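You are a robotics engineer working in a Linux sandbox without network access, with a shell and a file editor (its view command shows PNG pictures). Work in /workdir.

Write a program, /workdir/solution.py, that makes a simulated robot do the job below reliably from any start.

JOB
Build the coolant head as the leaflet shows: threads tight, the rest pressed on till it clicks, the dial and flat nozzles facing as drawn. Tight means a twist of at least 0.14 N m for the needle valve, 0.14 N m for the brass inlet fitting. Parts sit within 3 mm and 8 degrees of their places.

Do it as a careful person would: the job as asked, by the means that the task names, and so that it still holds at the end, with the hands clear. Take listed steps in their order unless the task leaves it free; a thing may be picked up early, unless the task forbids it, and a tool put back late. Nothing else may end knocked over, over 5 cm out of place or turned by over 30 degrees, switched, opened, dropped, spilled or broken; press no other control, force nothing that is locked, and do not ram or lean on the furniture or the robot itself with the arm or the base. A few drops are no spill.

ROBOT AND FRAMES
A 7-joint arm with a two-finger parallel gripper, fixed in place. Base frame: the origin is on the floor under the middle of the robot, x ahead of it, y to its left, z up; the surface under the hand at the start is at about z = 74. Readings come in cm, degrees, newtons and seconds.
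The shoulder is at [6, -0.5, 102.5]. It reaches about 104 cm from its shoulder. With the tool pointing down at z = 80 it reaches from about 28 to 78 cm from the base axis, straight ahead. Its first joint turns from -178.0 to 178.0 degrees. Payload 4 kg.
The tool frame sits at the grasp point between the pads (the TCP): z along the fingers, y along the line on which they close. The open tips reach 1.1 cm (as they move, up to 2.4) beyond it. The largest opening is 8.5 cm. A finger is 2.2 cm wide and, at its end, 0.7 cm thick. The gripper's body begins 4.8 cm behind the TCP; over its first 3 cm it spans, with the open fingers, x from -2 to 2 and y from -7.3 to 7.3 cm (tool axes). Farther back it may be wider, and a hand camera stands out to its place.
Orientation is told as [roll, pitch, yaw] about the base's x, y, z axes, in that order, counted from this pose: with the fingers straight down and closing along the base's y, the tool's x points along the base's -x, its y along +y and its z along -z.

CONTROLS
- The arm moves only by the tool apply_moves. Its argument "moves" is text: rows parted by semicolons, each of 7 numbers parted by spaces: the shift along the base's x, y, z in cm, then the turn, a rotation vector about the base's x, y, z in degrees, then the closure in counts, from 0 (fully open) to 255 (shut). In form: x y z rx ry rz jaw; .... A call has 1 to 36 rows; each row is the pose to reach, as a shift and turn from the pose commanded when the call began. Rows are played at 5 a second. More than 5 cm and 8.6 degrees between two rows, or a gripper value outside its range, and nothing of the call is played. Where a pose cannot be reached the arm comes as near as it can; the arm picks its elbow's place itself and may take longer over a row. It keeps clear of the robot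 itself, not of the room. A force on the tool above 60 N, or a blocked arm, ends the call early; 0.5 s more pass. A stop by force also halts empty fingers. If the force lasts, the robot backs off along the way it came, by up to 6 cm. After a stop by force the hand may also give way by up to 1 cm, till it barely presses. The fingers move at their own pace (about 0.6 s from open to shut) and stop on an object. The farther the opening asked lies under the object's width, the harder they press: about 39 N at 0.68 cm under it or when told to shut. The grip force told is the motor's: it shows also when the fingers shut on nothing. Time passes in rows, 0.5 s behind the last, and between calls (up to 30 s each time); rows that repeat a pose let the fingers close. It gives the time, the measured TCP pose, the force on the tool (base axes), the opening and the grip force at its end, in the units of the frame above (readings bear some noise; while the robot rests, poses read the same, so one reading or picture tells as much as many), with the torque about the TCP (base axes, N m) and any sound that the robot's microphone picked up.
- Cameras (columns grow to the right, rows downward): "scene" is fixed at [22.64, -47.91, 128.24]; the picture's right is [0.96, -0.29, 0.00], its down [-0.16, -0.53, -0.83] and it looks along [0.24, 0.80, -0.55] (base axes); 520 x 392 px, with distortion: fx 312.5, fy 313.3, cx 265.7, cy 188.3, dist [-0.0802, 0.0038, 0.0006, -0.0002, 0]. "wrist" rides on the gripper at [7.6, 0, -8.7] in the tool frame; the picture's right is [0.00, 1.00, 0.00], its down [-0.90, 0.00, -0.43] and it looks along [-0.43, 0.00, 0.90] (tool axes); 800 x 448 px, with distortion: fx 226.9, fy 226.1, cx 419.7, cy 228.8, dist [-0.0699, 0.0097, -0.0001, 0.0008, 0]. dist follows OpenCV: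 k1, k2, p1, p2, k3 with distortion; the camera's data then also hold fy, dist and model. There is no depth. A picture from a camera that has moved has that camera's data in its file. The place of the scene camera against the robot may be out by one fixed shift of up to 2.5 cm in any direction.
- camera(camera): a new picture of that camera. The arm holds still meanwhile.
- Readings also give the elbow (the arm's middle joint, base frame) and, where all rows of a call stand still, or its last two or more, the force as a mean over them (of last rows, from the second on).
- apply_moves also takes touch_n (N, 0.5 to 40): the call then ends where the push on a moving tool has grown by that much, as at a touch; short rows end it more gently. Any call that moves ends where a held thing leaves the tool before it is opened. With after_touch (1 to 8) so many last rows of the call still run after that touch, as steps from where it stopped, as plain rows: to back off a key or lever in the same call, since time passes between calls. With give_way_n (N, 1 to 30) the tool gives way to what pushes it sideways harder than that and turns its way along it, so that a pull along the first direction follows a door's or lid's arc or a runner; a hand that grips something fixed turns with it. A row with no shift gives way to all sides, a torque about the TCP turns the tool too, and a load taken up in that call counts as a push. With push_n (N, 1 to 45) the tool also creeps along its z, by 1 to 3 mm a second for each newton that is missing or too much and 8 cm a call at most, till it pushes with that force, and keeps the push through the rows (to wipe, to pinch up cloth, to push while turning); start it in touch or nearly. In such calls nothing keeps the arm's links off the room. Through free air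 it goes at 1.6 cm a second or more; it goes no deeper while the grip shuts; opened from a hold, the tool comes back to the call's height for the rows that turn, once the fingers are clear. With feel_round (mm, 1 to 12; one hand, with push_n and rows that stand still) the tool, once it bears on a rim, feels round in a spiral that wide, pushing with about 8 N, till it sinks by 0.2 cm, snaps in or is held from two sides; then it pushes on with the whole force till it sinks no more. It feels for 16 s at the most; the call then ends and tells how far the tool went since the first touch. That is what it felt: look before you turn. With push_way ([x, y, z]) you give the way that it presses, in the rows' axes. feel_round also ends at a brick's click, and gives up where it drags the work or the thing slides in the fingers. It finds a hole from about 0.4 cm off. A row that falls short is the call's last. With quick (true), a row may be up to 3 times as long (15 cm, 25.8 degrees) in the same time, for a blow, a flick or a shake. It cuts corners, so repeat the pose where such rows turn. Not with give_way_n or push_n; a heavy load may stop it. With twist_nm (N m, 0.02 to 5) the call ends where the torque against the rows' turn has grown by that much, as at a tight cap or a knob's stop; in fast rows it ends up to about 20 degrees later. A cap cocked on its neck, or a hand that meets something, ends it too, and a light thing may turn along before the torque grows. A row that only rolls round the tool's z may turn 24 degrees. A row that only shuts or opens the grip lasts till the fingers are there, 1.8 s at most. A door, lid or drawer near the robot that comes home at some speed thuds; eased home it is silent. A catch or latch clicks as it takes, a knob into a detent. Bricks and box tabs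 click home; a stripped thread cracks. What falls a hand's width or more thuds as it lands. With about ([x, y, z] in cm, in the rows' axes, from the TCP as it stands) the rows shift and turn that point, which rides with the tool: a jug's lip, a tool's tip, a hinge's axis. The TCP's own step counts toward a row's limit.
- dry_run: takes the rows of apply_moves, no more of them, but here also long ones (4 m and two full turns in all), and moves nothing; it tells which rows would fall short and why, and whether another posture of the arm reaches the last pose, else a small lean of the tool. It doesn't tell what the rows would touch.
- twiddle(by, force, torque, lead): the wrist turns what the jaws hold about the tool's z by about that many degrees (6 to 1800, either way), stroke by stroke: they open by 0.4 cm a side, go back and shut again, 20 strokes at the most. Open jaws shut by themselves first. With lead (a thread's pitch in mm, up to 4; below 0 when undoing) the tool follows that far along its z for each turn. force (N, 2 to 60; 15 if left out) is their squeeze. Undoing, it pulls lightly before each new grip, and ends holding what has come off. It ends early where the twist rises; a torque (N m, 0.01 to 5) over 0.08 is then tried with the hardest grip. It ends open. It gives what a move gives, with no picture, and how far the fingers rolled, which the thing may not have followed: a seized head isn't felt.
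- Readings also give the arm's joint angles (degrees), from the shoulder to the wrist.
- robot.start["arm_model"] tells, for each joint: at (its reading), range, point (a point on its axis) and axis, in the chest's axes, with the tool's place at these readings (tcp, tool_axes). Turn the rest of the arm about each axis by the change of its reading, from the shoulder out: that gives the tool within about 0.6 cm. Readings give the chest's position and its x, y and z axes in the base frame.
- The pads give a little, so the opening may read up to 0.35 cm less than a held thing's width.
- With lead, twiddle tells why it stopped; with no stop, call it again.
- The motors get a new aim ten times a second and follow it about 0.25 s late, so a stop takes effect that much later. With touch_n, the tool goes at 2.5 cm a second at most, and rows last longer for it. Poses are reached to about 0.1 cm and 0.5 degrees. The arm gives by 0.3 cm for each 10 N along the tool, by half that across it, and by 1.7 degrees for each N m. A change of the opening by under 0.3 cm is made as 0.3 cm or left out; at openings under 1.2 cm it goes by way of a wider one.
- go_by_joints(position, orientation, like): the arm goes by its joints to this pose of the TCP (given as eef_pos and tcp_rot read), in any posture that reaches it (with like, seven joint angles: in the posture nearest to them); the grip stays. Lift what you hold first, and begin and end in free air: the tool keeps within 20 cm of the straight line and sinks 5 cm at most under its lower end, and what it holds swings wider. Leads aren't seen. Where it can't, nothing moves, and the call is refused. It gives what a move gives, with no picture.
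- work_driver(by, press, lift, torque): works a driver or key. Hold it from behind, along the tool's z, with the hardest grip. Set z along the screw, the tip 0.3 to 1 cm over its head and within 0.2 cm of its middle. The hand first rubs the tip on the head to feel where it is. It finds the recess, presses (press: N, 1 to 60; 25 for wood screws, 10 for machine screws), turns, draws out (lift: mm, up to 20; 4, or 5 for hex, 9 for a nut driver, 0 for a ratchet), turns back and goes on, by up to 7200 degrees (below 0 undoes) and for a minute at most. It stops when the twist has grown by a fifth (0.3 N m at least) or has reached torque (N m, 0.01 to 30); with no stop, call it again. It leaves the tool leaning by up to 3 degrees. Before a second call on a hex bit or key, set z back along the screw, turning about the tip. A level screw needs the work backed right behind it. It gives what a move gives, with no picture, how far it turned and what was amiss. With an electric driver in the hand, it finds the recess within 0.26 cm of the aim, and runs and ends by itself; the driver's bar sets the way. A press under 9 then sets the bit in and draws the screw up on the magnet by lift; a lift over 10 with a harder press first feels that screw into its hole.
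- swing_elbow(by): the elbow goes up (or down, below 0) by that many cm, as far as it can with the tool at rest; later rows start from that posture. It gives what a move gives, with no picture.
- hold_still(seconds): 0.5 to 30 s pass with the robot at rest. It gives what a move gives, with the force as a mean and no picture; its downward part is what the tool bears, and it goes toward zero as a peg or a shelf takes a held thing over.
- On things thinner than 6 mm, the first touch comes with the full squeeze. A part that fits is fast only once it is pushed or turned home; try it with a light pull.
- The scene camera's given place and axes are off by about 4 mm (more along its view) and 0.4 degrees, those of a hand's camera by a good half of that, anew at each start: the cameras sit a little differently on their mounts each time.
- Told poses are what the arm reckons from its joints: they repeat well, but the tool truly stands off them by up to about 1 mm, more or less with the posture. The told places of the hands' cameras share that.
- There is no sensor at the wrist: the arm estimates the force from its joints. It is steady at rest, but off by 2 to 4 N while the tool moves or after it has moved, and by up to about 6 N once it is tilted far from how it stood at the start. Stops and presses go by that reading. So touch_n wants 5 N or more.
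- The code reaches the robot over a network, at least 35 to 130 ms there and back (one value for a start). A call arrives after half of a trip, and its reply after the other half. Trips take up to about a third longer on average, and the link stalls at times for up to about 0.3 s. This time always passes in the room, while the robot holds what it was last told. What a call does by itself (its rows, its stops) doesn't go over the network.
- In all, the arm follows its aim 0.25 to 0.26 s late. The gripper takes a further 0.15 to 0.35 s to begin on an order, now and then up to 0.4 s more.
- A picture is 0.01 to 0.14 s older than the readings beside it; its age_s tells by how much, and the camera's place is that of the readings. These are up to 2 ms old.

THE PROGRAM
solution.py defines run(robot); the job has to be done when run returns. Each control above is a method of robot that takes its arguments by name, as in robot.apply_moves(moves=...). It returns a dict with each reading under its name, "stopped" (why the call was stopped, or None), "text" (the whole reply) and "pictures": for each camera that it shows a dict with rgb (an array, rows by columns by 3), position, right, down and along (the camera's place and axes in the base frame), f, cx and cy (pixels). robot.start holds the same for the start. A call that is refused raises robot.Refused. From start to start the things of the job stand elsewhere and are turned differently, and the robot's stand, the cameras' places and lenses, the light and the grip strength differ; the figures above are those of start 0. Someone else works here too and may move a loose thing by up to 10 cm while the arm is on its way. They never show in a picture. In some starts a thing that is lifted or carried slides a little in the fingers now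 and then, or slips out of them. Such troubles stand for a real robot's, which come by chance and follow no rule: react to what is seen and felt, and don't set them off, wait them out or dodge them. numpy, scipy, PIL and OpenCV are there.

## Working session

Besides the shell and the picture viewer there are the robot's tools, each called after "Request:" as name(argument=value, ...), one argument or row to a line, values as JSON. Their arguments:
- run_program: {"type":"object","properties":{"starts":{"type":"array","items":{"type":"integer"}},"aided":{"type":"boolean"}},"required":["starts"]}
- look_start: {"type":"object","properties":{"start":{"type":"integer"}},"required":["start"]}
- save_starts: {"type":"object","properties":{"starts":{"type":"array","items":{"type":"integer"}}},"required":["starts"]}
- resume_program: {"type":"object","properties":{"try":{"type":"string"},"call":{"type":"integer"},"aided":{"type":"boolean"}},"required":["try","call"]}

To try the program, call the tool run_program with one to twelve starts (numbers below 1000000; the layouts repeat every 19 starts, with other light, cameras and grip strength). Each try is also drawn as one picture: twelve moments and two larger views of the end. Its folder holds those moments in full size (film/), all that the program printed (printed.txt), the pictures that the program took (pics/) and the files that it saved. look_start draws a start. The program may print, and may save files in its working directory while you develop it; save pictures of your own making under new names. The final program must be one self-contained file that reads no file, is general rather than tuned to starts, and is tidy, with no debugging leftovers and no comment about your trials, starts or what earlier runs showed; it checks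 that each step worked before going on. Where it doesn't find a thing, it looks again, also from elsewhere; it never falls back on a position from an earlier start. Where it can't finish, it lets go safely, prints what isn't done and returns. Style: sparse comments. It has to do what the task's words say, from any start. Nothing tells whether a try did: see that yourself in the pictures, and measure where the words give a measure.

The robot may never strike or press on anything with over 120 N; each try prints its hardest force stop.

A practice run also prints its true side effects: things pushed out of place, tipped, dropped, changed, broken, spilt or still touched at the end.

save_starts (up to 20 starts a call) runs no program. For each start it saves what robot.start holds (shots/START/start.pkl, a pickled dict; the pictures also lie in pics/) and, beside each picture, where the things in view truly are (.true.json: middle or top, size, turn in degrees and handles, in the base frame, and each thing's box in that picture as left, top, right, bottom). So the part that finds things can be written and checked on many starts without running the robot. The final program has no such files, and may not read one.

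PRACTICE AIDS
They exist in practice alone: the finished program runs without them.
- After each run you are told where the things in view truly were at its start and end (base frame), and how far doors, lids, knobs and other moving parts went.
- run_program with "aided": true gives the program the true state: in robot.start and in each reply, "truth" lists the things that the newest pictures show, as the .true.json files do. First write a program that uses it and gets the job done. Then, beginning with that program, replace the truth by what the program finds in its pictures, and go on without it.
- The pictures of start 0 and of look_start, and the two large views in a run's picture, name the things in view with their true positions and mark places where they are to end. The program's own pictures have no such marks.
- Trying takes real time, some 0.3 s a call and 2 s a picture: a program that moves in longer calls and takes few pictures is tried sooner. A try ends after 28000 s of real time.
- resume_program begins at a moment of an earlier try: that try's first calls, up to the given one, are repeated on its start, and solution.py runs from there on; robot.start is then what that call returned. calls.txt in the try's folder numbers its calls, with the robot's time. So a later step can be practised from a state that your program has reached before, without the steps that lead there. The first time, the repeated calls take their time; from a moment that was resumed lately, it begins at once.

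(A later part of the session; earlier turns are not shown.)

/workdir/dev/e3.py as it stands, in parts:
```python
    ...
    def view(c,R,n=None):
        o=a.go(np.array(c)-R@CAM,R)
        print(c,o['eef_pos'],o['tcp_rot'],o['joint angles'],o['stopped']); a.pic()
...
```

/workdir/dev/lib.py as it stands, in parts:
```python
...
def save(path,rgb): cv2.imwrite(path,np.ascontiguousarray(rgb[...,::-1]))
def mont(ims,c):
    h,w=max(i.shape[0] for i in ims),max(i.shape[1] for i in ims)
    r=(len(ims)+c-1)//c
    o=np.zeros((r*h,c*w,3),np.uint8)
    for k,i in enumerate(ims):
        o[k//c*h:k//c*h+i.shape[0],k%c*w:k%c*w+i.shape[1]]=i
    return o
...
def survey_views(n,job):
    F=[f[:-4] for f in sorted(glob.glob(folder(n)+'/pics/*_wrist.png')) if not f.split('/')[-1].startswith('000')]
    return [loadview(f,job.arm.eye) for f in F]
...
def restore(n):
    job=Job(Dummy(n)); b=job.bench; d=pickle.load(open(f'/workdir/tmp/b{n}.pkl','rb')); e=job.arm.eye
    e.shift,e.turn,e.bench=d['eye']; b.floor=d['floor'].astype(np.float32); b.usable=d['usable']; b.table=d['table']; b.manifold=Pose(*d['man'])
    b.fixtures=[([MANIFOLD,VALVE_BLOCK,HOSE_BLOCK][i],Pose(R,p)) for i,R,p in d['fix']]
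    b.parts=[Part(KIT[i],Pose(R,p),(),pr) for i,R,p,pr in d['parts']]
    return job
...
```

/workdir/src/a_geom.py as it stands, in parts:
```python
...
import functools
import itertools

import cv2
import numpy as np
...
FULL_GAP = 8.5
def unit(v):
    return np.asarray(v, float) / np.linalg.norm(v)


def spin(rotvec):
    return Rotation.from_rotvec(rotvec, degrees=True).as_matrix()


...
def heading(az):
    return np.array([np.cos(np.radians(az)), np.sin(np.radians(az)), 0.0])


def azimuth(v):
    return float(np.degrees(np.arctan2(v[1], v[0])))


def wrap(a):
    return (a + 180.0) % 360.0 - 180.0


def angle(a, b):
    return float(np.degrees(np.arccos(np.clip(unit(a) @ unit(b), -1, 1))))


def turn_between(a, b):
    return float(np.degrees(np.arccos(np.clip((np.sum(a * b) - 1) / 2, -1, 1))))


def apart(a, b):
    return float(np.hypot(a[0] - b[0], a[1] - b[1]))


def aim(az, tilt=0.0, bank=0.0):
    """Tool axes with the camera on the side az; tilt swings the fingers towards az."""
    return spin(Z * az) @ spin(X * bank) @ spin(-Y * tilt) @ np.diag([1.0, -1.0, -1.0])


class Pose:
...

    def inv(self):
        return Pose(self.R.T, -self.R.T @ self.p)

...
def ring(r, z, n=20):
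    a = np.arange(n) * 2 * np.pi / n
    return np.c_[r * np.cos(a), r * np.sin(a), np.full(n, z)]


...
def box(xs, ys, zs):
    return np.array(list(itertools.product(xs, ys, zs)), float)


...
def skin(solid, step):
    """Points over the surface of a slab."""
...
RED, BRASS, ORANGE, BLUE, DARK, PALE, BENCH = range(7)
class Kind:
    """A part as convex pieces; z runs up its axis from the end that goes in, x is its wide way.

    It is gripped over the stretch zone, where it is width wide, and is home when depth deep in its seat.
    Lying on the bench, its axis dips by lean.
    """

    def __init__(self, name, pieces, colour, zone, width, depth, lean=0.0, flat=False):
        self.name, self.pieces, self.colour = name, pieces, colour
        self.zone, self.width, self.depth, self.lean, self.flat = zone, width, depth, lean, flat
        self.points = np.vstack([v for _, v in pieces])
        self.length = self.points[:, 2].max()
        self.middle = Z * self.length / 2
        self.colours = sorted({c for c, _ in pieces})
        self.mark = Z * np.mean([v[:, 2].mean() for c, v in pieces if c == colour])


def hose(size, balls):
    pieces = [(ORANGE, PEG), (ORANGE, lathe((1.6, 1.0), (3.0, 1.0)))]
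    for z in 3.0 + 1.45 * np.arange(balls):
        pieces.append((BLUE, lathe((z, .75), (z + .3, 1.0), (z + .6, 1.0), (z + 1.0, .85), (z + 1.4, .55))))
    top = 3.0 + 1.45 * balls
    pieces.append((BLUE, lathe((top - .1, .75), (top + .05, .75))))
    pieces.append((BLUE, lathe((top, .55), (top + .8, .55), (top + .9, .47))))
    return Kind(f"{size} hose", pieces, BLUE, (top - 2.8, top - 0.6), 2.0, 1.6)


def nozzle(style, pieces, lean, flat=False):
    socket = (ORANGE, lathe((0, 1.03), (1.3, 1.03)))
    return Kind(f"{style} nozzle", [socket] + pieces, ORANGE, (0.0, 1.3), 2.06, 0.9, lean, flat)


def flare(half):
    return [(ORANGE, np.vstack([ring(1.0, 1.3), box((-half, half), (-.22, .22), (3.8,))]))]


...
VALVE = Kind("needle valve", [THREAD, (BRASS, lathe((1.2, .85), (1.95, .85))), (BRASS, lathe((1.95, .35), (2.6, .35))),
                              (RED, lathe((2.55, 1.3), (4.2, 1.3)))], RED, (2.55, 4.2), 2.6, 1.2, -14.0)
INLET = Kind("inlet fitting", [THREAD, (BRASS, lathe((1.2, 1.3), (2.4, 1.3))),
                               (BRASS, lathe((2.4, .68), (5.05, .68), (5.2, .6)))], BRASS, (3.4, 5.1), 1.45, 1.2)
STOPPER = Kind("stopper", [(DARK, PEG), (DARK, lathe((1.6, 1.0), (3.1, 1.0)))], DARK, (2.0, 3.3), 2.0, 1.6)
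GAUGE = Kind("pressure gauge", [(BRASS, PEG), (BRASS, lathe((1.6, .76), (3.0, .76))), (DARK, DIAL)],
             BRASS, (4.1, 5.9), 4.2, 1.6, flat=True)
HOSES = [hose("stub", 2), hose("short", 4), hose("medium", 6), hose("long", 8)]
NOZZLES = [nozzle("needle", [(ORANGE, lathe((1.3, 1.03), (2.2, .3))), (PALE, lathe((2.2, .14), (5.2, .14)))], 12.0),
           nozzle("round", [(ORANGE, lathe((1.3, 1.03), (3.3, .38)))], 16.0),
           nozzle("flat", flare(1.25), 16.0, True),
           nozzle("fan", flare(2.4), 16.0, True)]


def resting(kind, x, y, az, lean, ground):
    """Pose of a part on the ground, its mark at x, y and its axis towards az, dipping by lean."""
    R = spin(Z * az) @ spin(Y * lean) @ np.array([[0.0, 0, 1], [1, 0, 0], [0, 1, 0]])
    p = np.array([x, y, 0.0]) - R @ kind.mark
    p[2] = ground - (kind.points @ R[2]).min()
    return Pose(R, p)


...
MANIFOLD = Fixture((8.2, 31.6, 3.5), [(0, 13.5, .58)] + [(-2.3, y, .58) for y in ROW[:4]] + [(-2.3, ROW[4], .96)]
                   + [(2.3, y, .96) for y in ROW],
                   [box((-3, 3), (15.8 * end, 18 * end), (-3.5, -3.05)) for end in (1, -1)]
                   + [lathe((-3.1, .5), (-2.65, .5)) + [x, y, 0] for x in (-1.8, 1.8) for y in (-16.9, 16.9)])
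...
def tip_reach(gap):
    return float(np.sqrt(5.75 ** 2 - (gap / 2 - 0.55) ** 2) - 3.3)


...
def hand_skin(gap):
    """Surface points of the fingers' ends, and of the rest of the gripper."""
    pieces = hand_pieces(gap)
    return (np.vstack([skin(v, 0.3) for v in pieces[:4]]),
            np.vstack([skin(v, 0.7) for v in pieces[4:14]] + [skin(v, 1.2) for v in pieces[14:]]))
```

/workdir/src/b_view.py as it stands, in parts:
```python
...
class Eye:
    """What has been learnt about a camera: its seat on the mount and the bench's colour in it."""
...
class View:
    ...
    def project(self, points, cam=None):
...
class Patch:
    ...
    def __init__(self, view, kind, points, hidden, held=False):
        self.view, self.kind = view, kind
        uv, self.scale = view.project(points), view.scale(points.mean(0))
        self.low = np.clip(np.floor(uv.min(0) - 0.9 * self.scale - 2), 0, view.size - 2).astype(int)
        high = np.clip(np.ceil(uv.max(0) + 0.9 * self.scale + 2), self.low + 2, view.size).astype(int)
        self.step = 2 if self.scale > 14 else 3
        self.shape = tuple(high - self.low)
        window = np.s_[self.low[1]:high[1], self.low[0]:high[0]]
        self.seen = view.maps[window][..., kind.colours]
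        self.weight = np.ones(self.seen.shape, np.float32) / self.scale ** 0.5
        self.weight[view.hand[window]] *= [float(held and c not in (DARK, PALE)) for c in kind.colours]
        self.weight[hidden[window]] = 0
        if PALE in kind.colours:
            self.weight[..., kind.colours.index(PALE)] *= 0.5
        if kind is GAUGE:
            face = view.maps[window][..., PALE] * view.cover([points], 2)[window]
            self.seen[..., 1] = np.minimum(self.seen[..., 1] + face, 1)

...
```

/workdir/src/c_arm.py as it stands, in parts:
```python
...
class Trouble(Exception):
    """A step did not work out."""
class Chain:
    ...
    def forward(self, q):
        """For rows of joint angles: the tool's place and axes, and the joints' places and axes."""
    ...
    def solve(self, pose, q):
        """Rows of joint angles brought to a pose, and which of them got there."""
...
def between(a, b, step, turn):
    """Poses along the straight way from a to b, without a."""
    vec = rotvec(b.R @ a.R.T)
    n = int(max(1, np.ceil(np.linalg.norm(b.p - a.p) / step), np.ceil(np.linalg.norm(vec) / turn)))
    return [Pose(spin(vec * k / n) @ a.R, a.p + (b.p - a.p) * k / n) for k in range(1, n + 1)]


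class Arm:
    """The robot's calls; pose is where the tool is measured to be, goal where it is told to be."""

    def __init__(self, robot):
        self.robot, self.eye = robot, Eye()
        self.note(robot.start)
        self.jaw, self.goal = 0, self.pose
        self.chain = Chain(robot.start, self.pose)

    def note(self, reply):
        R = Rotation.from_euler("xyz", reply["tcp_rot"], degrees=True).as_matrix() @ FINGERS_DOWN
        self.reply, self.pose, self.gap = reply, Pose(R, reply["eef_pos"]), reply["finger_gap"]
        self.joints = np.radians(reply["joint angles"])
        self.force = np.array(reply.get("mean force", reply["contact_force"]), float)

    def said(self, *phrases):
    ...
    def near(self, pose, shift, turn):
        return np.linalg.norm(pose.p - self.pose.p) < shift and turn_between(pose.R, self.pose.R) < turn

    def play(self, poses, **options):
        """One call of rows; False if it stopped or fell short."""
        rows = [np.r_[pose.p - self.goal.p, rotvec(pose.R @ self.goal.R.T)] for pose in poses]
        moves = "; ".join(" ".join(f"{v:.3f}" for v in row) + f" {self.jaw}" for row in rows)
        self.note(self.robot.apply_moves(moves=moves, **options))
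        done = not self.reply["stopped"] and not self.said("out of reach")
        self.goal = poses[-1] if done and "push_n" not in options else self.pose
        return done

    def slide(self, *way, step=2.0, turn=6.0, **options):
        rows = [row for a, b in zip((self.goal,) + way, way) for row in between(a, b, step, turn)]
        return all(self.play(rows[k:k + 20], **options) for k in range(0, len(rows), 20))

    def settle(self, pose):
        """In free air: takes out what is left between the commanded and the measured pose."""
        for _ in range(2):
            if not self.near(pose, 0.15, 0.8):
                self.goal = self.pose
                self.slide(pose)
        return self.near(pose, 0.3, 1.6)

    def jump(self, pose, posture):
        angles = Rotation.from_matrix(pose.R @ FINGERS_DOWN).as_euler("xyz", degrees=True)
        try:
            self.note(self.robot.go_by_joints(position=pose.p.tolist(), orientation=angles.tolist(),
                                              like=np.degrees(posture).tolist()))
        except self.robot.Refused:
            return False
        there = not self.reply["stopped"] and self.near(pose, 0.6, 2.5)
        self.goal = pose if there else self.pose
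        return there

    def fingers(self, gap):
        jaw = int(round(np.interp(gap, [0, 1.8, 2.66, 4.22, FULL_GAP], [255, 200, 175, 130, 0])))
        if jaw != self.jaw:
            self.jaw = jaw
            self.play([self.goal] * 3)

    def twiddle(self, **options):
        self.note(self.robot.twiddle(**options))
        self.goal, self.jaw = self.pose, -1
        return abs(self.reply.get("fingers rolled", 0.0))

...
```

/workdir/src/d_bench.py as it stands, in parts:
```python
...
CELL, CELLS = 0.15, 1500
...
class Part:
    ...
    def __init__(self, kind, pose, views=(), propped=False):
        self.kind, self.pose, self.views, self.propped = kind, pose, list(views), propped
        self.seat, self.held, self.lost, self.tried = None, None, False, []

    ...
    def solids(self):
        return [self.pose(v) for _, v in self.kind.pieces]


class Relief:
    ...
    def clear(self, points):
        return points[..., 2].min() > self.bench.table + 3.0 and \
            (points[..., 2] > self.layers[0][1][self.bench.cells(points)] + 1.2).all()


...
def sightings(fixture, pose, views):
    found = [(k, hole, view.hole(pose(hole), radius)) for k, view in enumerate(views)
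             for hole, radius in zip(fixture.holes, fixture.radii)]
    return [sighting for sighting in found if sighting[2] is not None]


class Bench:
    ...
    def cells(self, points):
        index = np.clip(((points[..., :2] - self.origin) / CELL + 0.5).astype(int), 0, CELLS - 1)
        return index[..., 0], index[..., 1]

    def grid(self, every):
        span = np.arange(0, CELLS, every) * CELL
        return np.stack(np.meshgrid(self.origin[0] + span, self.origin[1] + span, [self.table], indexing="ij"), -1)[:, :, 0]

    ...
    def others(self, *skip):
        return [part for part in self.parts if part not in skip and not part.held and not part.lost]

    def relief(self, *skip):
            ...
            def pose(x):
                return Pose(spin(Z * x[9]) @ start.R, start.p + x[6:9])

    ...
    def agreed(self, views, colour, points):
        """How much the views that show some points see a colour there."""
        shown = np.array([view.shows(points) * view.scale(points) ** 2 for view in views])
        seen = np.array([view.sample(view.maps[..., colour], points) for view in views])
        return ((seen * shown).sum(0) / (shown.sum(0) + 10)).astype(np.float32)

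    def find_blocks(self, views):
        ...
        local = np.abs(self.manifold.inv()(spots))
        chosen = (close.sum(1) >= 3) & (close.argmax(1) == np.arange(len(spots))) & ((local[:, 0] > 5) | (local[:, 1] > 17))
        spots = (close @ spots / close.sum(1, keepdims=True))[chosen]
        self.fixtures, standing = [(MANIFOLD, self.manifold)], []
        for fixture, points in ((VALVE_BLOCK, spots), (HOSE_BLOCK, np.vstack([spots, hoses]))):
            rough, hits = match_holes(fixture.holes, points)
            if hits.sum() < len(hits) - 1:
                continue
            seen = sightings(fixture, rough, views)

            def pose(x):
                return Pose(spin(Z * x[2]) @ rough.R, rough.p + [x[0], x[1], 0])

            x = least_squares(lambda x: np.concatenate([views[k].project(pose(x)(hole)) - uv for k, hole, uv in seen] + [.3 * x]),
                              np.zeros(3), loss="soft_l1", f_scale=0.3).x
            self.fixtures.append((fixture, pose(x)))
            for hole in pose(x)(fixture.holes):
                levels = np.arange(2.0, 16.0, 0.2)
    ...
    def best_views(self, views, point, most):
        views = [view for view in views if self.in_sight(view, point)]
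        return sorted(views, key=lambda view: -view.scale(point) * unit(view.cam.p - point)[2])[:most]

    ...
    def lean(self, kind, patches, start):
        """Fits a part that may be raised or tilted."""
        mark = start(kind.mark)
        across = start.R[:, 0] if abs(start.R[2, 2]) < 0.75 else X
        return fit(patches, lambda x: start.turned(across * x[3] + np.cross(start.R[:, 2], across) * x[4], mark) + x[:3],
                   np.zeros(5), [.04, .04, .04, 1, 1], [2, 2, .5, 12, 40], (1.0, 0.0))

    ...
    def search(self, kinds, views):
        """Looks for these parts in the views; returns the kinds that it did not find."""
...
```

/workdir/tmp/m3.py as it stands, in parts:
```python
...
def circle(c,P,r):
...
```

```bash
cd /workdir && sed -i 's|self.weight = np.ones(self.seen.shape, np.float32) / self.scale \*\* 0.5|self.weight = np.full(self.seen.shape, self.scale ** -0.5, np.float32)|' src/b_view.py
export OMP_NUM_THREADS=1 OPENBLAS_NUM_THREADS=1; (python3 tmp/d1.py 19 20 21 22 23 24 25 26 27 28 > tmp/o1.txt 2>&1 &  python3 tmp/d1.py 29 30 31 32 33 34 35 36 37 > tmp/o2.txt 2>&1; wait); cat tmp/o1.txt tmp/o2.txt
```

```text
19 fix 3 miss [] rms [0.15 0.05 0.08] ['fan nozzle [-0.03  0.01 -0.1 ] propped'] t 2 1 15
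20 fix 3 miss [] rms [0.17 0.05 0.06] [] t 1 1 14
21 fix 3 miss [] rms [0.03 0.14 0.04] [] t 2 1 14
22 fix 3 miss [] rms [0.04 0.05 0.03] [] t 2 1 14
23 fix 3 miss [] rms [0.1  0.06 0.05] ['needle valve [-0.1   0.07 -0.05] propped'] t 2 1 16
24 fix 3 miss [] rms [0.05 0.13 0.04] [] t 2 1 15
25 fix 3 miss [] rms [0.11 0.05 0.05] ['needle valve [ 0.12 -0.03 -0.03] propped'] t 2 1 15
26 fix 3 miss [] rms [0.1  0.08 0.06] ['needle valve [-0.01 -0.02  0.2 ] propped', 'pressure gauge [ 0.1   0.07 -0.17] propped', 'inlet fitting [0.05 0.05 0.04] propped'] t 2 1 15
27 fix 3 miss [] rms [0.03 0.05 0.06] ['needle valve [-0.05  0.04  0.03] propped'] t 1 1 14
28 fix 3 miss [] rms [0.05 0.11 0.04] ['needle nozzle [-0.14 -0.1   0.18] propped'] t 2 1 13
29 fix 3 miss [] rms [0.08 0.08 0.03] [] t 2 1 15
30 fix 3 miss [] rms [0.06 0.11 0.04] [] t 1 1 14
31 fix 3 miss [] rms [0.05 0.08 0.06] [] t 1 1 15
32 fix 3 miss [] rms [0.06 0.25 0.09] ['stopper [-0.27  0.03  0.09] propped'] t 2 1 14
33 fix 3 miss [] rms [0.03 0.1  0.03] [] t 2 1 14
34 fix 3 miss [] rms [0.08 0.13 0.07] ['stub hose [0.14 0.17 0.07] propped', 'needle valve [0.04 0.17 0.07] propped'] t 1 1 14
35 fix 3 miss [] rms [0.12 0.05 0.02] ['inlet fitting [-0.15  0.11 -0.09] propped'] t 2 1 14
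36 fix 3 miss [] rms [0.03 0.15 0.03] [] t 1 1 14
37 fix 3 miss [] rms [0.11 0.1  0.03] [] t 2 1 14
```

```bash
cd /workdir && cat >> dev/lib.py <<'E'
def topmap(b,k=0.4):
    h=b.relief().heights-b.table
    im=cv2.applyColorMap(np.clip(h/30*255,0,255).astype(np.uint8),cv2.COLORMAP_JET)[...,::-1].copy()
    im[h<-1]=(90,90,90); im[(h<-1)&b.usable]=(200,190,170)
    for p in b.others():
        a,c=[tuple(int(v) for v in b.cells(p.pose(Z*z))[::-1]) for z in (p.kind.length,0)]
        cv2.circle(im,c,4,(255,0,255),-1)
    for r in (50,70,90): cv2.circle(im,(750,750),int(r/CELL),(0,0,0),1)
    im=im[750:1500,150:1400][::-1,::-1]
    return cv2.resize(im,None,fx=k,fy=k,interpolation=cv2.INTER_AREA)
E
cat > tmp/d4.py <<'E'
exec(open('dev/lib.py').read())
save('tmp/v.png',mont([topmap(restore(int(n)).bench) for n in sys.argv[1:]],3))
E
python3 tmp/d4.py 19 20 21 25 26 28 29 32 35
```

```text
(no output)
```

View /workdir/tmp/v.png

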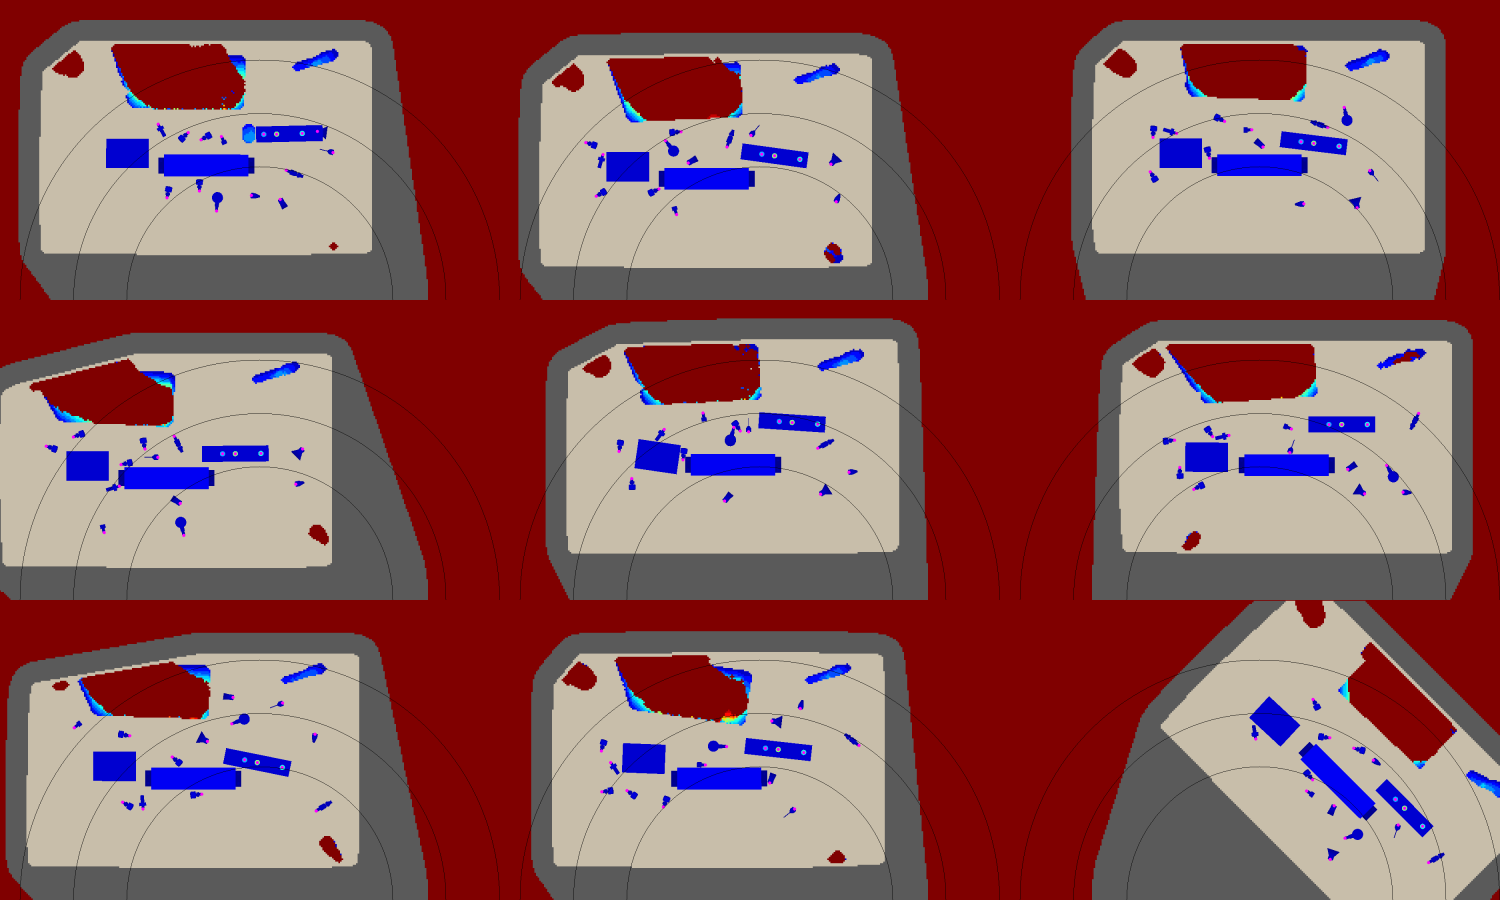

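```bash
cd /workdir && grep -h -i -A0 "twist at\|too hard\|strokes\|heard\|sank\|went since" runs/01[0-4]*/printed.txt | cut -c1-330 | head -14; python3 - <<'E'
s=open('src/d_bench.py').read()
s=s.replace('''            seen = sightings(fixture, rough, views)
''','''            face = skin(fixture.solids[0] * [.8, .95, 0], 1.0)
            rough = min((rough + rough.R[:, 1] * k * np.ptp(fixture.holes[:2, 1]) for k in (0, -1, 1)),
                        key=lambda pose: self.agreed(views, BENCH, pose(face)).mean())
            seen = sightings(fixture, rough, views)
''')
s=s.replace('''        self.seat, self.held, self.lost, self.tried = None, None, False, []''','''        self.seat, self.held, self.fast, self.lost, self.tried = None, None, False, False, []''')
open('src/d_bench.py','w').write(s)

s=open('src/a_geom.py').read()
s=s.replace('''    It is gripped over the stretch zone, where it is width wide, and is home when depth deep in its seat.
    Lying on the bench, its axis dips by lean.
    """

    def __init__(self, name, pieces, colour, zone, width, depth, lean=0.0, flat=False):
        self.name, self.pieces, self.colour = name, pieces, colour
''','''    Lying on the bench its axis dips by lean, and it is gripped over the stretch zone, where it is width wide.
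    Standing, it is gripped from crown upwards. It is home when depth deep in its seat.
    """

    def __init__(self, name, pieces, colour, zone, width, crown, depth, lean=0.0, flat=False):
        self.name, self.pieces, self.colour, self.crown = name, pieces, colour, crown
''')
s=s.replace('BLUE, (top - 2.8, top - 0.6), 2.0, 1.6)','BLUE, (2.0, 3.7), 2.0, top - 2.8, 1.6)')
s=s.replace('ORANGE, (0.0, 1.3), 2.06, 0.9, lean, flat)','ORANGE, (-1.0, 1.3), 2.06, 0.0, 0.9, lean, flat)')
s=s.replace('RED, (2.55, 4.2), 2.6, 1.2, -14.0)','RED, (2.55, 4.2), 2.6, 2.6, 1.2, -14.0)')
s=s.replace('BRASS, (3.4, 5.1), 1.45, 1.2)','BRASS, (3.4, 5.1), 1.45, 1.65, 1.2)')
s=s.replace('DARK, (2.0, 3.3), 2.0, 1.6)','DARK, (2.0, 3.3), 2.0, 2.0, 1.6)')
s=s.replace('BRASS, (4.1, 5.9), 4.2, 1.6, flat=True)','BRASS, (4.1, 5.9), 4.2, 4.2, 1.6, flat=True)')
s=s.replace('''    def inv(self):''','''    def __sub__(self, shift):
        return Pose(self.R, self.p - shift)

    def inv(self):''')
s=s.replace('''           nozzle("fan", flare(2.4), 16.0, True)]
''','''           nozzle("fan", flare(2.4), 16.0, True)]
KIT = [VALVE] * 4 + [INLET, STOPPER, GAUGE] + HOSES + NOZZLES
''')
open('src/a_geom.py','w').write(s)

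s=open('src/c_arm.py').read()
s=s.replace('''        self.robot, self.eye = robot, Eye()
''','''        self.robot, self.eye, self.clicked = robot, Eye(), False
''')
s=s.replace('''        self.force = np.array(reply.get("mean force", reply["contact_force"]), float)
''','''        self.clicked |= bool(re.search("heard.*(snap|click)", reply["text"]))
''')
s=s.replace('''        jaw = int(round(np.interp(gap, [0, 1.8, 2.66, 4.22, FULL_GAP], [255, 200, 175, 130, 0])))
        if jaw != self.jaw:
            self.jaw = jaw
''','''        if closure(gap) != self.jaw:
            self.jaw = closure(gap)
''')
s=s.replace('''self.goal, self.jaw = self.pose, -1''','''self.goal, self.jaw = self.pose, closure(self.gap)''')
s=s.replace('''class Arm:''','''def closure(gap):
    return int(round(np.interp(gap, [0, 1.8, 2.66, 4.22, FULL_GAP], [255, 200, 175, 130, 0])))


class Arm:''')
open('src/c_arm.py','w').write(s)
s=open('src/a_geom.py').read()
s=s.replace("import itertools\n","import itertools\nimport re\n")
open('src/a_geom.py','w').write(s)
E
sed -i '/^KIT=/d' dev/lib.py
cat > src/e_plan.py <<'E'


# ---------------------------------------------------------------- getting about

class Pilot:
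    """Moves the hand, and what it holds, clear of everything on the bench."""

    def __init__(self, arm, bench):
        self.arm, self.bench, self.chain = arm, bench, arm.chain
        self.relief = self.outline = None

    def links_clear(self, relief, q):
        joints = self.chain.forward(q)[2]
        line = joints[:, 3, None] + np.linspace(0, 1, 12)[:, None] * (joints[:, 5] - joints[:, 3])[:, None]
        return relief.clear(line[:, :, None] + np.vstack([ring(5.0, 0.0, 8), ring(3.5, -3.5, 6), [-5 * Z]]))

    def postures(self, *poses):
        relief = self.bench.relief()
        return [q for q in self.chain.postures(poses, self.arm.joints)[:30] if self.links_clear(relief, q[None])]

    def line_clear(self, a, b):
        return self.relief.clear(np.array([pose(self.outline) for pose in [a] + between(a, b, 1.0, 4.0)]))

    def swing_clear(self, a, b):
        """Whether the joints may go straight from one posture to another."""
        q = np.linspace(a, b, int(np.abs(b - a).max() / 0.035) + 2)
        p, R = self.chain.forward(q)[:2]
        chord = p[-1] - p[0]
        share = np.clip((p - p[0]) @ chord / (chord @ chord + 1e-9), 0, 1)
        if np.linalg.norm(p - p[0] - share[:, None] * chord, axis=1).max() > 17 or p[:, 2].min() < p[[0, -1], 2].min() - 4:
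            return False
        return self.links_clear(self.relief, q) and self.relief.clear(self.outline @ R.transpose(0, 2, 1) + p[:, None])

    def exits(self, pose, q):
        """Ways up from a pose into free air, each with the posture at its end."""
        way, inward = [pose], heading(azimuth(self.chain.shoulder - pose.p))
        found, least = [(way, q)], min(6, self.chain.ease(pose) - 2)
        for rise in (2, 2, 3, 3, 4, 5, 6):
            for drift in (0, 0.8, -0.8):
                end = way[-1] + rise * (Z + drift * inward)
                new, there = self.chain.solve(end, q[None])
                if there[0] and self.chain.ease(end) >= least and (not drift or self.line_clear(way[-1], end)):
                    way, q = way + [end], new[0]
                    found.append((way, q))
                    break
            else:
                break
        return [(way, q) for way, q in found if self.relief.clear(way[-1](self.outline))]

    def route(self, goal, posture):
        """The way up, the stops in the air with their postures, and the way down."""
        ups, downs = self.exits(self.arm.pose, self.arm.joints), self.exits(goal, posture)
        for (up, a), (down, b) in sorted(itertools.product(ups, downs), key=lambda pair: len(pair[0][0] + pair[1][0])):
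            if self.swing_clear(a, b):
                return up[1:], [(down[-1], b)], down[-2::-1]
        for share, bend in itertools.product((0.5, 0.0, 1.0), ([15, 0, 85, 0, 80], [20, 0, 100, 0, 0], [0, 0, 90, 0, 45])):
            via = self.arm.joints + share * (posture - self.arm.joints)
            via[1:6] = np.radians(bend) + [0, 0, 0, via[4], 0]
            up = next((up for up, a in ups if self.swing_clear(a, via)), None)
            down, b = next(((down, b) for down, b in downs if up and self.swing_clear(via, b)), (None, None))
            if down:
                p, R = self.chain.forward(via[None])[:2]
                return up[1:], [(Pose(R[0], p[0]), via), (down[-1], b)], down[-2::-1]
        return None

    def travel(self, goal, *then, gap=None):
        """Takes the hand to a pose, opening it to gap, in a posture from which it can go on through the poses then."""
        arm, self.relief = self.arm, self.bench.relief()
        skins = [hand_skin(round(width, 1)) for width in {arm.gap, arm.gap if gap is None else gap}]
        self.outline = np.vstack([points[::every] for both in skins for points, every in zip(both, (7, 2))]
                                 + [part.held(part.kind.points) for part in self.bench.parts if part.held])
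        postures, tried = self.postures(goal, *then), []
        if postures and np.abs(postures[0] - arm.joints).max() < 0.4 and arm.near(goal, 8, 20) and self.line_clear(arm.pose, goal):
            return self.follow([], [], [goal], goal, gap)
        for posture in postures:
            if len(tried) < 4 and all(np.abs(posture - q).max() > 0.5 for q in tried):
                tried.append(posture)
                route = self.route(goal, posture)
                if route and self.follow(*route, goal, gap):
                    return True
        raise Trouble("there is no clear way for the hand")

    def follow(self, up, stops, down, goal, gap):
        """Goes along a route; False if the robot turns one of its stops down."""
        arm = self.arm
        arm.slide(*up)
        if gap is not None and not (up and arm.stopped):
            arm.fingers(gap)
        if (up and arm.stopped) or not all(arm.jump(*stop) for stop in stops):
            if arm.stopped:
                raise Trouble("the hand was stopped on its way")
            return False
        if not (arm.slide(*down) and arm.settle(goal)):
            raise Trouble("the hand did not get to its place")
        return True
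E
cat > src/f_grasp.py <<'E'


# ---------------------------------------------------------------- choosing grips

HOVER = 4.5
THREADED = (VALVE, INLET)


class Grip:
    """Where the tool goes and how the part then sits in it; square if that is sure enough to fit the part."""

    def __init__(self, tool, pose, width, cost, square):
        self.tool, self.held, self.width, self.cost, self.square = tool, tool.inv() * pose, width, cost, square
        self.opening = FULL_GAP


def breadth(kind, held):
    return float(np.ptp(held(kind.points)[:, 1]))


def off_ground(tool, width, ground):
    tips = box((-1.1, 1.1), (-width / 2 - .72, width / 2 + .72), (tip_reach(width),))
    return tool + Z * max(0.0, ground + 0.3 - tool(tips)[:, 2].min())


def by_zone(kind, pose, R, ground):
    """The tool's pose, with axes R, that has a lying part's zone between the pads, and the length of their touch."""
    (low, high), tip = kind.zone, tip_reach(kind.width)
    tool = Pose(R, pose(Z * (low + high) / 2) - R[:, 2] * (tip - 1.1))
    along = np.arange(-3, kind.length + 3, 0.02)
    for _ in range(3):
        tool = off_ground(tool, kind.width, ground)
        x, _, z = tool.inv()(pose(along[:, None] * Z)).T
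        touch = along[(np.abs(x) < 1.1) & (z < tip) & (z > tip - 3.75)]
        if not len(touch):
            return tool, 0.0
        tool += pose.R[:, 2] * max(high - touch[-1], low - touch[0])
    return off_ground(tool, kind.width, ground), np.ptp(touch)


def standing_width(kind):
    return {GAUGE: 2.2, INLET: 2.4}.get(kind, kind.width)


def by_crown(kind, pose, R):
    return Pose(R, pose(Z * (kind.crown + 1.1)) - R[:, 2] * (tip_reach(standing_width(kind)) - 1.1))


def grips(part):
    """All the ways to take a part that suit the part itself."""
    kind, pose = part.kind, part.pose
    ground = pose(kind.points)[:, 2].min()
    if not part.lying:
        width, upright = standing_width(kind), pose.R[2, 2] > 0.97 and not part.propped
        for az, tilt in itertools.product(range(0, 360, 180 if kind.flat else 15), (0, 15, 30, 45, 58)):
            tool = off_ground(by_crown(kind, pose, aim(azimuth(pose.R[:, 0]) + az, tilt)), width, ground)
            yield Grip(tool, pose, width, (tilt / 45) ** 2, upright)
        return
    for skew in (0, -15, 15, -30, 30):
        turned = pose.turned(Z * skew, pose(Z * np.mean(kind.zone)))
        axis = turned.R[:, 2]
        banks = (0,) if kind.flat or skew else (0, -14, 14, -28, 28)
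        for back, tilt, bank, lift in itertools.product((180, 0), (-20, 0, 15, 28, 38, 45, 52, 58, 64), banks, (0, 0.3)):
            tool, touch = by_zone(kind, turned, spin(axis * bank) @ aim(azimuth(axis) + back, tilt), ground + lift)
            cost = 0.5 * (tilt / 45) ** 2 + abs(skew) / 20 + abs(bank) / 30 + 2 * lift + 3 * max(0, 1.3 - touch)
            if touch > 0.7:
                yield Grip(tool, turned, kind.width, cost, not (skew or part.propped))
        if kind.length < 7.5 and abs(skew) < 20 and (kind not in NOZZLES or kind is NOZZLES[1]):
            for side, tilt, shift in itertools.product((90, -90), (0, 20, 40, 52, 62), (0, -.5, .5)):
                R = aim(azimuth(axis) + side, tilt)
                extent = turned(kind.points) @ R[:, 1]
                middle = turned(kind.middle) + R[:, 1] * ((extent.min() + extent.max()) / 2 - turned(kind.middle) @ R[:, 1])
                tool = Pose(R, middle - R[:, 2] * (tip_reach(np.ptp(extent)) - 1.1) + heading(azimuth(axis) + 90) * shift - Z)
                yield Grip(off_ground(tool, np.ptp(extent), ground), turned, np.ptp(extent),
                           1.5 + 0.5 * (tilt / 45) ** 2 + abs(skew) / 15 + abs(shift), False)


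class Planner:
    """Weighs poses of the hand by the room round it and by how far the joints are from their ends."""

    def __init__(self, pilot):
        self.pilot, self.bench, self.chain = pilot, pilot.bench, pilot.chain

    def squeeze(self, relief, tool, gap):
        fingers, body = (tool(points) for points in hand_skin(round(gap, 1)))
        if fingers[:, 2].min() < self.bench.table + 0.2 or body[:, 2].min() < self.bench.table + 0.5:
            return np.inf
        room = min(relief.room(fingers), 0.7 * relief.room(body))
        return np.interp(room, (.15, .3, .45, .75, 1.0), (3.0, 1.2, 0.5, 0.1, 0.0)) if room > 0.14 else np.inf

    def strain(self, *tools):
        ease = min(self.chain.ease(tool) for tool in tools)
        return max(0.0, 15 - ease) / 10 if ease > 0 else np.inf

    def grip(self, part, seat, near=None):
        """The best grip on a part; it is left square only if the part can go straight to its seat in it."""
        kind, options = part.kind, []
        around, without = self.bench.relief(), self.bench.relief(part)
        for grip in grips(part):
            slant = angle(grip.held.R[:, 2], -Z)
            grip.square &= seat is not None and slant < 68
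            grip.cost += (0.5 * (slant / 45) ** 2 if grip.square else 3.5) + self.strain(grip.tool, grip.tool + Z * HOVER)
            grip.cost += sum(1.5 for old in part.tried if apart(old.p, grip.tool.p) < 2 and turn_between(old.R, grip.tool.R) < 10)
            grip.cost += min(0.5, turn_between(near.R, grip.tool.R) / 25) if near else 0
            options.append(grip)
        best = None
        for grip in sorted(options, key=lambda grip: grip.cost):
            limit = best.cost if best else np.inf
            if grip.cost >= limit:
                break
            openings = [min(grip.width + spare, FULL_GAP) for spare in (2.4, 1.6, 1.0, 3.6)]
            costs = [self.squeeze(around, grip.tool, opening) for opening in openings]
            grip.opening = openings[np.argmin(costs)]
            grip.cost += max(min(costs), self.squeeze(without, grip.tool, grip.width))
            if grip.cost < limit and grip.square:
                cost = self.seating(part, grip, seat)[0]
                grip.cost, grip.square = grip.cost + min(cost, 3.5), cost < 3.5
            if grip.cost < limit and (grip.square or self.attitude(kind, grip)) and self.pilot.postures(grip.tool + Z * HOVER, grip.tool):
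                best = grip
        return best

    def seating(self, part, grip, seat):
        """The cost and the tool's pose for putting a part's end at the mouth of its seat, and how deep it can go."""
        kind, options = part.kind, []
        relief = self.bench.relief(part, *[host for host in self.bench.parts if host.seat and apart(host.pose.p, seat.p) < 1])
        lowest = grip.held.inv()(hand_skin(round(grip.width, 1))[0])[:, 2].min()
        depth = kind.depth if kind in NOZZLES else min(kind.depth, lowest - 0.25)
        for yaw in range(-180, 180, 180 if kind.flat and kind in NOZZLES else 15):
            tool = seat * Pose(spin(Z * yaw), np.zeros(3)) * grip.held.inv()
            cost = self.strain(tool - Z * depth, tool + Z * 3) + (kind is GAUGE) * abs(yaw) / 200
            cost += angle(tool.R[:, 2], unit(heading(azimuth(seat.p - self.chain.shoulder)) * 0.3 - Z)) / 200
            gaps = (grip.width, breadth(kind, grip.held) + 1.2)
            if depth > 0.74 and cost < np.inf and all(self.squeeze(relief, tool - Z * depth, gap) < np.inf for gap in gaps):
                options.append((cost + max(self.squeeze(relief, tool - Z * (depth - 0.5), gap) for gap in gaps), tool, depth))
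        options.sort(key=lambda option: option[0])
        return next((option for option in options[:4] if self.pilot.postures(option[1] + Z * 3, option[1] - Z * depth)), (np.inf, None, 0))

    def attitude(self, kind, grip):
        """How a held part is laid down at the origin, or None if the hand would be in the way."""
        fingers, body = hand_skin(round(grip.width, 1))
        options = []
        for roll in range(0, 360, 180 if kind.flat else 10):
            pose = resting(kind, 0, 0, 0, kind.lean, 0) * Pose(spin(Z * roll), np.zeros(3))
            tool = pose * grip.held.inv()
            lift = max(0.0, 0.28 - tool(fingers)[:, 2].min(), 0.7 - tool(body)[:, 2].min())
            options.append((3 * lift + tool.R[2, 2], lift, pose + Z * lift))
        _, lift, pose = min(options, key=lambda option: option[0])
        return pose if lift < 0.9 else None

    def laying(self, part, grip):
        """The tool's pose for laying a part where, and so that, it is easy to take again."""
        kind, bench, relief = part.kind, self.bench, self.bench.relief(part)
        attitude = self.attitude(kind, grip)
        free = ndimage.distance_transform_edt((bench.usable & (relief.heights < bench.table))[::4, ::4])[::5, ::5] * 4 * CELL
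        reach, options = max(kind.mark[2], kind.length - kind.mark[2]), []
        for spot, room in zip(bench.grid(20)[free > reach + 1.5], free[free > reach + 1.5] - reach):
            cost = abs(apart(spot, self.chain.shoulder) - 50) / 12 + max(0, 7 - room) / 3 + apart(spot, bench.manifold.p) / 50
            cost += sum(1.0 for old in part.tried if apart(old.p, spot) < 6)
            options += [(cost + abs(abs(turn) - 110) / 60, spot, azimuth(spot - self.chain.shoulder) + turn) for turn in range(-170, 180, 20)]
        for _, spot, az in sorted(options, key=lambda option: option[0])[:1500 * bool(attitude)]:
            tool = Pose(spin(Z * az), spot) * attitude * grip.held.inv()
            rest = resting(kind, *spot[:2], az, kind.lean, bench.table)
            again = by_zone(kind, rest, aim(az + 180, 45 + 0.6 * kind.lean), bench.table)[0]
            if self.strain(tool, tool + Z * HOVER, again, again + Z * HOVER) < 0.5 \
                    and max(self.squeeze(relief, tool, min(grip.width + 2, FULL_GAP)), self.squeeze(relief, again, 7.0)) < 0.2 \
                    and self.pilot.postures(tool + Z * HOVER, tool):
                return tool
        raise Trouble(f"there is no place to lay the {kind.name}")

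    def from_above(self, part, opening):
        """The tool's poses for taking a part that stands in its seat and for turning it as far as it needs."""
        kind, relief, options = part.kind, self.bench.relief(part), []
        turn = wrap(azimuth(part.seat.R[:, 0]) - azimuth(part.pose.R[:, 0])) if kind.flat else 0.0
        for az in range(0, 360, 180 if kind.flat else 15):
            tool = by_crown(kind, part.pose, aim(azimuth(part.pose.R[:, 0]) + az))
            way = [tool.turned(Z * turn * share, tool.p) for share in np.linspace(0, 1, int(abs(turn) / 25) + 2)]
            swept = [tool.turned(Z * stroke, tool.p) for stroke in (-90, -45, 45, 90) if kind in THREADED]
            cost = max(self.squeeze(relief, pose + Z * 0.5, opening) for pose in way + swept) + self.strain(tool, tool + Z * HOVER)
            options.append((cost + abs(wrap(azimuth(tool.R[:, 0]) - azimuth(tool.p - self.chain.shoulder))) / 200, way))
        for cost, way in sorted(options, key=lambda option: option[0]):
            if cost < np.inf and self.pilot.postures(way[0] + Z * HOVER, *way):
                return way
        raise Trouble(f"the {kind.name} cannot be reached from above")
E
python3 - <<'E'
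s=open('/workdir/src/c_arm.py').read()
s=s.replace('''        self.joints = np.radians(reply["joint angles"])
''','''        self.joints, self.stopped = np.radians(reply["joint angles"]), reply.get("stopped")
''')
s=s.replace('not self.reply["stopped"]','not self.stopped')
s=s.replace('''        except self.robot.Refused:
            return False''','''        except self.robot.Refused:
            self.stopped = None
            return False''')
open('/workdir/src/c_arm.py','w').write(s)
E
cat > tmp/p1.py <<'E'
exec(open('dev/lib.py').read())
def seats(b):
    ports=[b.manifold*Pose(spin(Z*90),h) for h in MANIFOLD.holes]
    return [*ports[1:5],ports[0],ports[5],ports[10],*ports[6:10],*[p+Z*(h.length-h.depth) for p,h in zip(ports[6:10],HOSES)]]
for n in map(int,sys.argv[1:]):
    job=restore(n); b=job.bench; pl=Planner(job.pilot); out=[]; t=time.time()
    for kind,seat in zip(KIT,seats(b)):
        part=[p for p in b.parts if p.kind is kind and not p.seat][0]; s=kind.name[:6]+':'
        for hop in range(3):
            g=pl.grip(part,seat)
            if g is None: s+=f'NONE d{apart(part.middle,b.shoulder):.0f} rel{wrap(azimuth(part.pose.R[:,2])-azimuth(part.middle-b.shoulder)):.0f}'; break
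            tilt=angle(g.tool.R[:,2],-Z)
            if g.square:
                if g.cost>2.6: s+=f'[{g.cost:.1f} t{tilt:.0f}]'
                break
            s+=f'({g.cost-3.5:.1f} t{tilt:.0f}{" E" if g.width!=kind.width else ""})'
            try: tool=pl.laying(part,g)
            except Trouble: s+='NOLAY'; break
            p=tool*g.held; part.pose=resting(kind,*p(kind.mark)[:2],azimuth(p.R[:,2]),kind.lean,b.table); part.propped=False
        else: s+='LOOP'
        part.seat=seat; part.pose=seat-Z*(kind.depth-.3)
        if kind not in NOZZLES+HOSES[1:]:
            try: pl.from_above(part,standing_width(kind)+2)
            except Trouble: s+='NOTOP'
        part.pose=seat-Z*kind.depth
        if s[-1]!=':': out.append(s)
    print(n,round(time.time()-t),*out,flush=True)
E
export OMP_NUM_THREADS=1 OPENBLAS_NUM_THREADS=1; python3 tmp/d1.py 19; (python3 tmp/p1.py 19 20 21 22 23 24 25 26 27 28 > tmp/o1.txt 2>&1 &  python3 tmp/p1.py 29 30 31 32 33 34 35 36 37 > tmp/o2.txt 2>&1; wait); cat tmp/o1.txt tmp/o2.txt
```

```text
press t 138.0 p [58.78, 6.59, 82.67]  F [-7.53  2.03 22.33] T [0.4, 0.3, 0.0] gap 2.2 39.0 ['heard: snap'] 
--
feel t 33.1 p [58.7, 22.58, 84.19] m-g [0. 0. 0.]  F [-0.04 -0.23  8.69] T [0.1, 0.1, 0.05] gap 1.98 38.9 ['the tool went since the first touch: [-0.37, -0.21, -1.69]', 'heard: snap', 'stopped in row 10: it sank and bears again, or is held from two sides; the commanded pose is now the measured one']
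--
the tool went since the first touch: [-0.37, -0.21, -1.69]
--
heard: snap
stopped in row 10: it sank and bears again, or is held from two sides; the commanded pose is now the measured one
--
press t 83.2 p [58.85, 22.72, 86.62] m-g [0.02 0.01 0.62]  F [-3.06 -0.84 11.62] T [0.17, 0.18, 0.2] gap 2.09 38.9 ['heard: snap']
--
twiddle t 46.5 p [56.4, 33.8, 84.32] m-g [0. 0. 0.]  F [2.32 0.83 4.31] T [-0.02, 0.16, 0.13] gap 0.0 31.1 ['fingers rolled: 0.0', 'strokes: 0', 'stopped: the jaws are shut, and hold nothing']
--
twiddle 0.2 t 77.8 p [56.46, 33.5, 80.3] m-g [0. 0. 0.]  F [-0.64  0.19  0.17] T [0.16, -0.15, -0.03] gap 4.1 0.1 ['fingers rolled: 200.0', 'strokes: 3']
19 fix 3 miss [] rms [0.15 0.05 0.08] [] t 2 1 14
19 9 needle:(0.6 t15) stoppe:[3.8 t31] flat n:(0.0 t0) fan no:(0.1 t0)[3.4 t58]
20 10 needle:[5.2 t32] inlet :(2.7 t20 E) stub h:(0.1 t0) needle:(0.1 t0) round :[3.1 t45] flat n:NONE d58 rel-87 fan no:(0.1 t0)(0.1 t0)(0.1 t0)LOOP
21 11 needle:(3.0 t0 E) needle:(1.3 t15) inlet :(1.3 t15) pressu:(0.5 t15) stub h:(1.6 t15) flat n:(1.4 t28)[2.8 t58] fan no:(0.1 t0)[3.4 t64]
22 10 needle:(2.4 t0 E) inlet :(0.2 t20) stoppe:(0.6 t28) pressu:(3.7 t15) round :(0.0 t0) fan no:(0.1 t0)
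23 10 needle:(1.1 t0) inlet :(0.2 t20) stoppe:(0.2 t28) pressu:(0.0 t0)NOTOP flat n:(0.4 t0)[3.2 t58] fan no:(0.1 t0)(0.1 t0)(0.1 t0)LOOP
24 9 needle:(0.1 t20) stoppe:(1.7 t20 E) pressu:(2.0 t0 E) stub h:(3.9 t20 E) round :(0.2 t20) flat n:[2.6 t64] fan no:(0.1 t0)[3.6 t64]
25 10 needle:(3.1 t52 E) needle:(1.9 t0 E) needle:(0.1 t20) inlet :(1.1 t0) stoppe:[3.4 t31] needle:(3.2 t45) flat n:(0.5 t15) fan no:[2.9 t58]
26 11 needle:(0.2 t28) needle:(5.1 t20 E) needle:(2.0 t0 E) inlet :NONE d72 rel112 pressu:NONE d62 rel155 stub h:(0.3 t28) needle:(0.5 t0) round :(0.0 t0) flat n:(0.0 t0)[3.1 t52] fan no:(0.1 t0)[3.6 t64]
27 10 needle:[2.6 t31] needle:(4.1 t0 E) needle:[3.6 t20] stoppe:(1.9 t0 E) pressu:(0.3 t28) needle:[3.4 t40] flat n:(0.0 t0)[3.1 t64] fan no:(0.1 t0)(0.1 t0)(0.1 t0)LOOP
28 8 needle:(0.0 t0) inlet :(2.5 t0 E) stoppe:[3.4 t31] needle:NONE d59 rel-8 round :(0.0 t0) flat n:(0.0 t0) fan no:(0.1 t0)[2.9 t58]
29 12 needle:(6.0 t0 E) needle:(2.4 t0 E) needle:(0.6 t20) inlet :[3.2 t28] stoppe:(2.6 t52 E) pressu:(0.0 t0) flat n:(0.9 t20) fan no:(0.1 t0)(0.1 t0)(0.1 t0)LOOP
30 10 stub h:(0.4 t0) round :(0.6 t20) flat n:[2.9 t64] fan no:(0.1 t0)(0.1 t0)(0.1 t0)LOOP
31 10 needle:(0.5 t0) inlet :(3.7 t20 E) round :(0.0 t0) flat n:[3.3 t45] fan no:[3.5 t58]
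32 12 needle:(0.7 t24) inlet :(3.3 t20 E) stoppe:(5.0 t0 E) stub h:(0.0 t0) needle:(0.0 t0) round :(0.1 t15) flat n:(4.7 t38)[3.1 t64] fan no:(0.1 t0)(0.1 t0)(0.1 t0)LOOP
33 9 needle:[5.1 t30] inlet :[3.2 t28] round :(0.1 t15) flat n:[3.4 t64] fan no:(0.1 t0)(0.1 t0)(0.1 t0)LOOP
34 10 needle:(0.5 t38) needle:(1.7 t20 E) needle:(3.3 t20 E) stoppe:[2.6 t28] stub h:NONE d51 rel-100 needle:[4.5 t40] round :(0.0 t0) flat n:[3.2 t58] fan no:(0.1 t0)(0.1 t0)(0.1 t0)LOOP
35 10 needle:[4.6 t24] needle:(2.4 t0 E) inlet :NONE d63 rel7 pressu:[2.8 t28] stub h:(0.0 t0) round :[3.4 t45] flat n:(0.2 t15) fan no:(0.2 t15)(0.1 t0)(0.1 t0)LOOP
36 10 needle:[2.8 t20] needle:(0.1 t20) needle:(0.1 t20) stoppe:[2.7 t28] stub h:(3.0 t0 E) needle:(0.4 t0) round :[3.3 t52] fan no:[3.0 t58]
37 10 needle:(0.0 t0) needle:(0.1 t20) inlet :(1.6 t0 E) flat n:[2.9 t45] fan no:(6.4 t45)(0.1 t0)(0.1 t0)LOOP
```

```bash
cd /workdir && cat > tmp/d5.py <<'E'
exec(open('dev/lib.py').read())
def ortho(view,c,z,h=9,n=250):
    s=np.linspace(h,-h,n); g=np.stack(np.meshgrid(s+c[0],s+c[1],[z],indexing='ij'),-1)[:,:,0]
    uv=view.project(g).astype(np.float32); return cv2.remap(view.rgb,uv[...,0],uv[...,1],cv2.INTER_CUBIC),g
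ims=[]
for a in sys.argv[1:]:
    n,name,*k=a.split(':'); n=int(n); job=restore(n); b=job.bench; V=survey_views(n,job)
    p=[p for p in b.parts if name in p.kind.name]
    p=min(p,key=lambda p:apart(p.middle,eval(k[0]))) if k else p[0]
    v=min(b.best_views(V,p.middle+Z*.6,8),key=lambda v:apart(v.cam.p,p.middle))
    im,g=ortho(v,p.middle,75.2); h=b.relief().heights[b.cells(g)]-b.table
    m=cv2.applyColorMap(np.clip(h/6*255,0,255).astype(np.uint8),cv2.COLORMAP_JET)[...,::-1].copy(); m[h<-1]=200
    cv2.putText(im,a,(4,14),0,.45,(255,255,255)); ims+=[im,m]
save('tmp/v.png',mont(ims,6))
E
python3 tmp/d5.py 20:flat 26:inlet 26:gauge 28:'needle noz' 34:stub 35:inlet 29:valve:58,31 26:valve:60,28 32:stopper 37:fan 27:valve:45,34 21:valve:61,19
```

```text
(no output)
```

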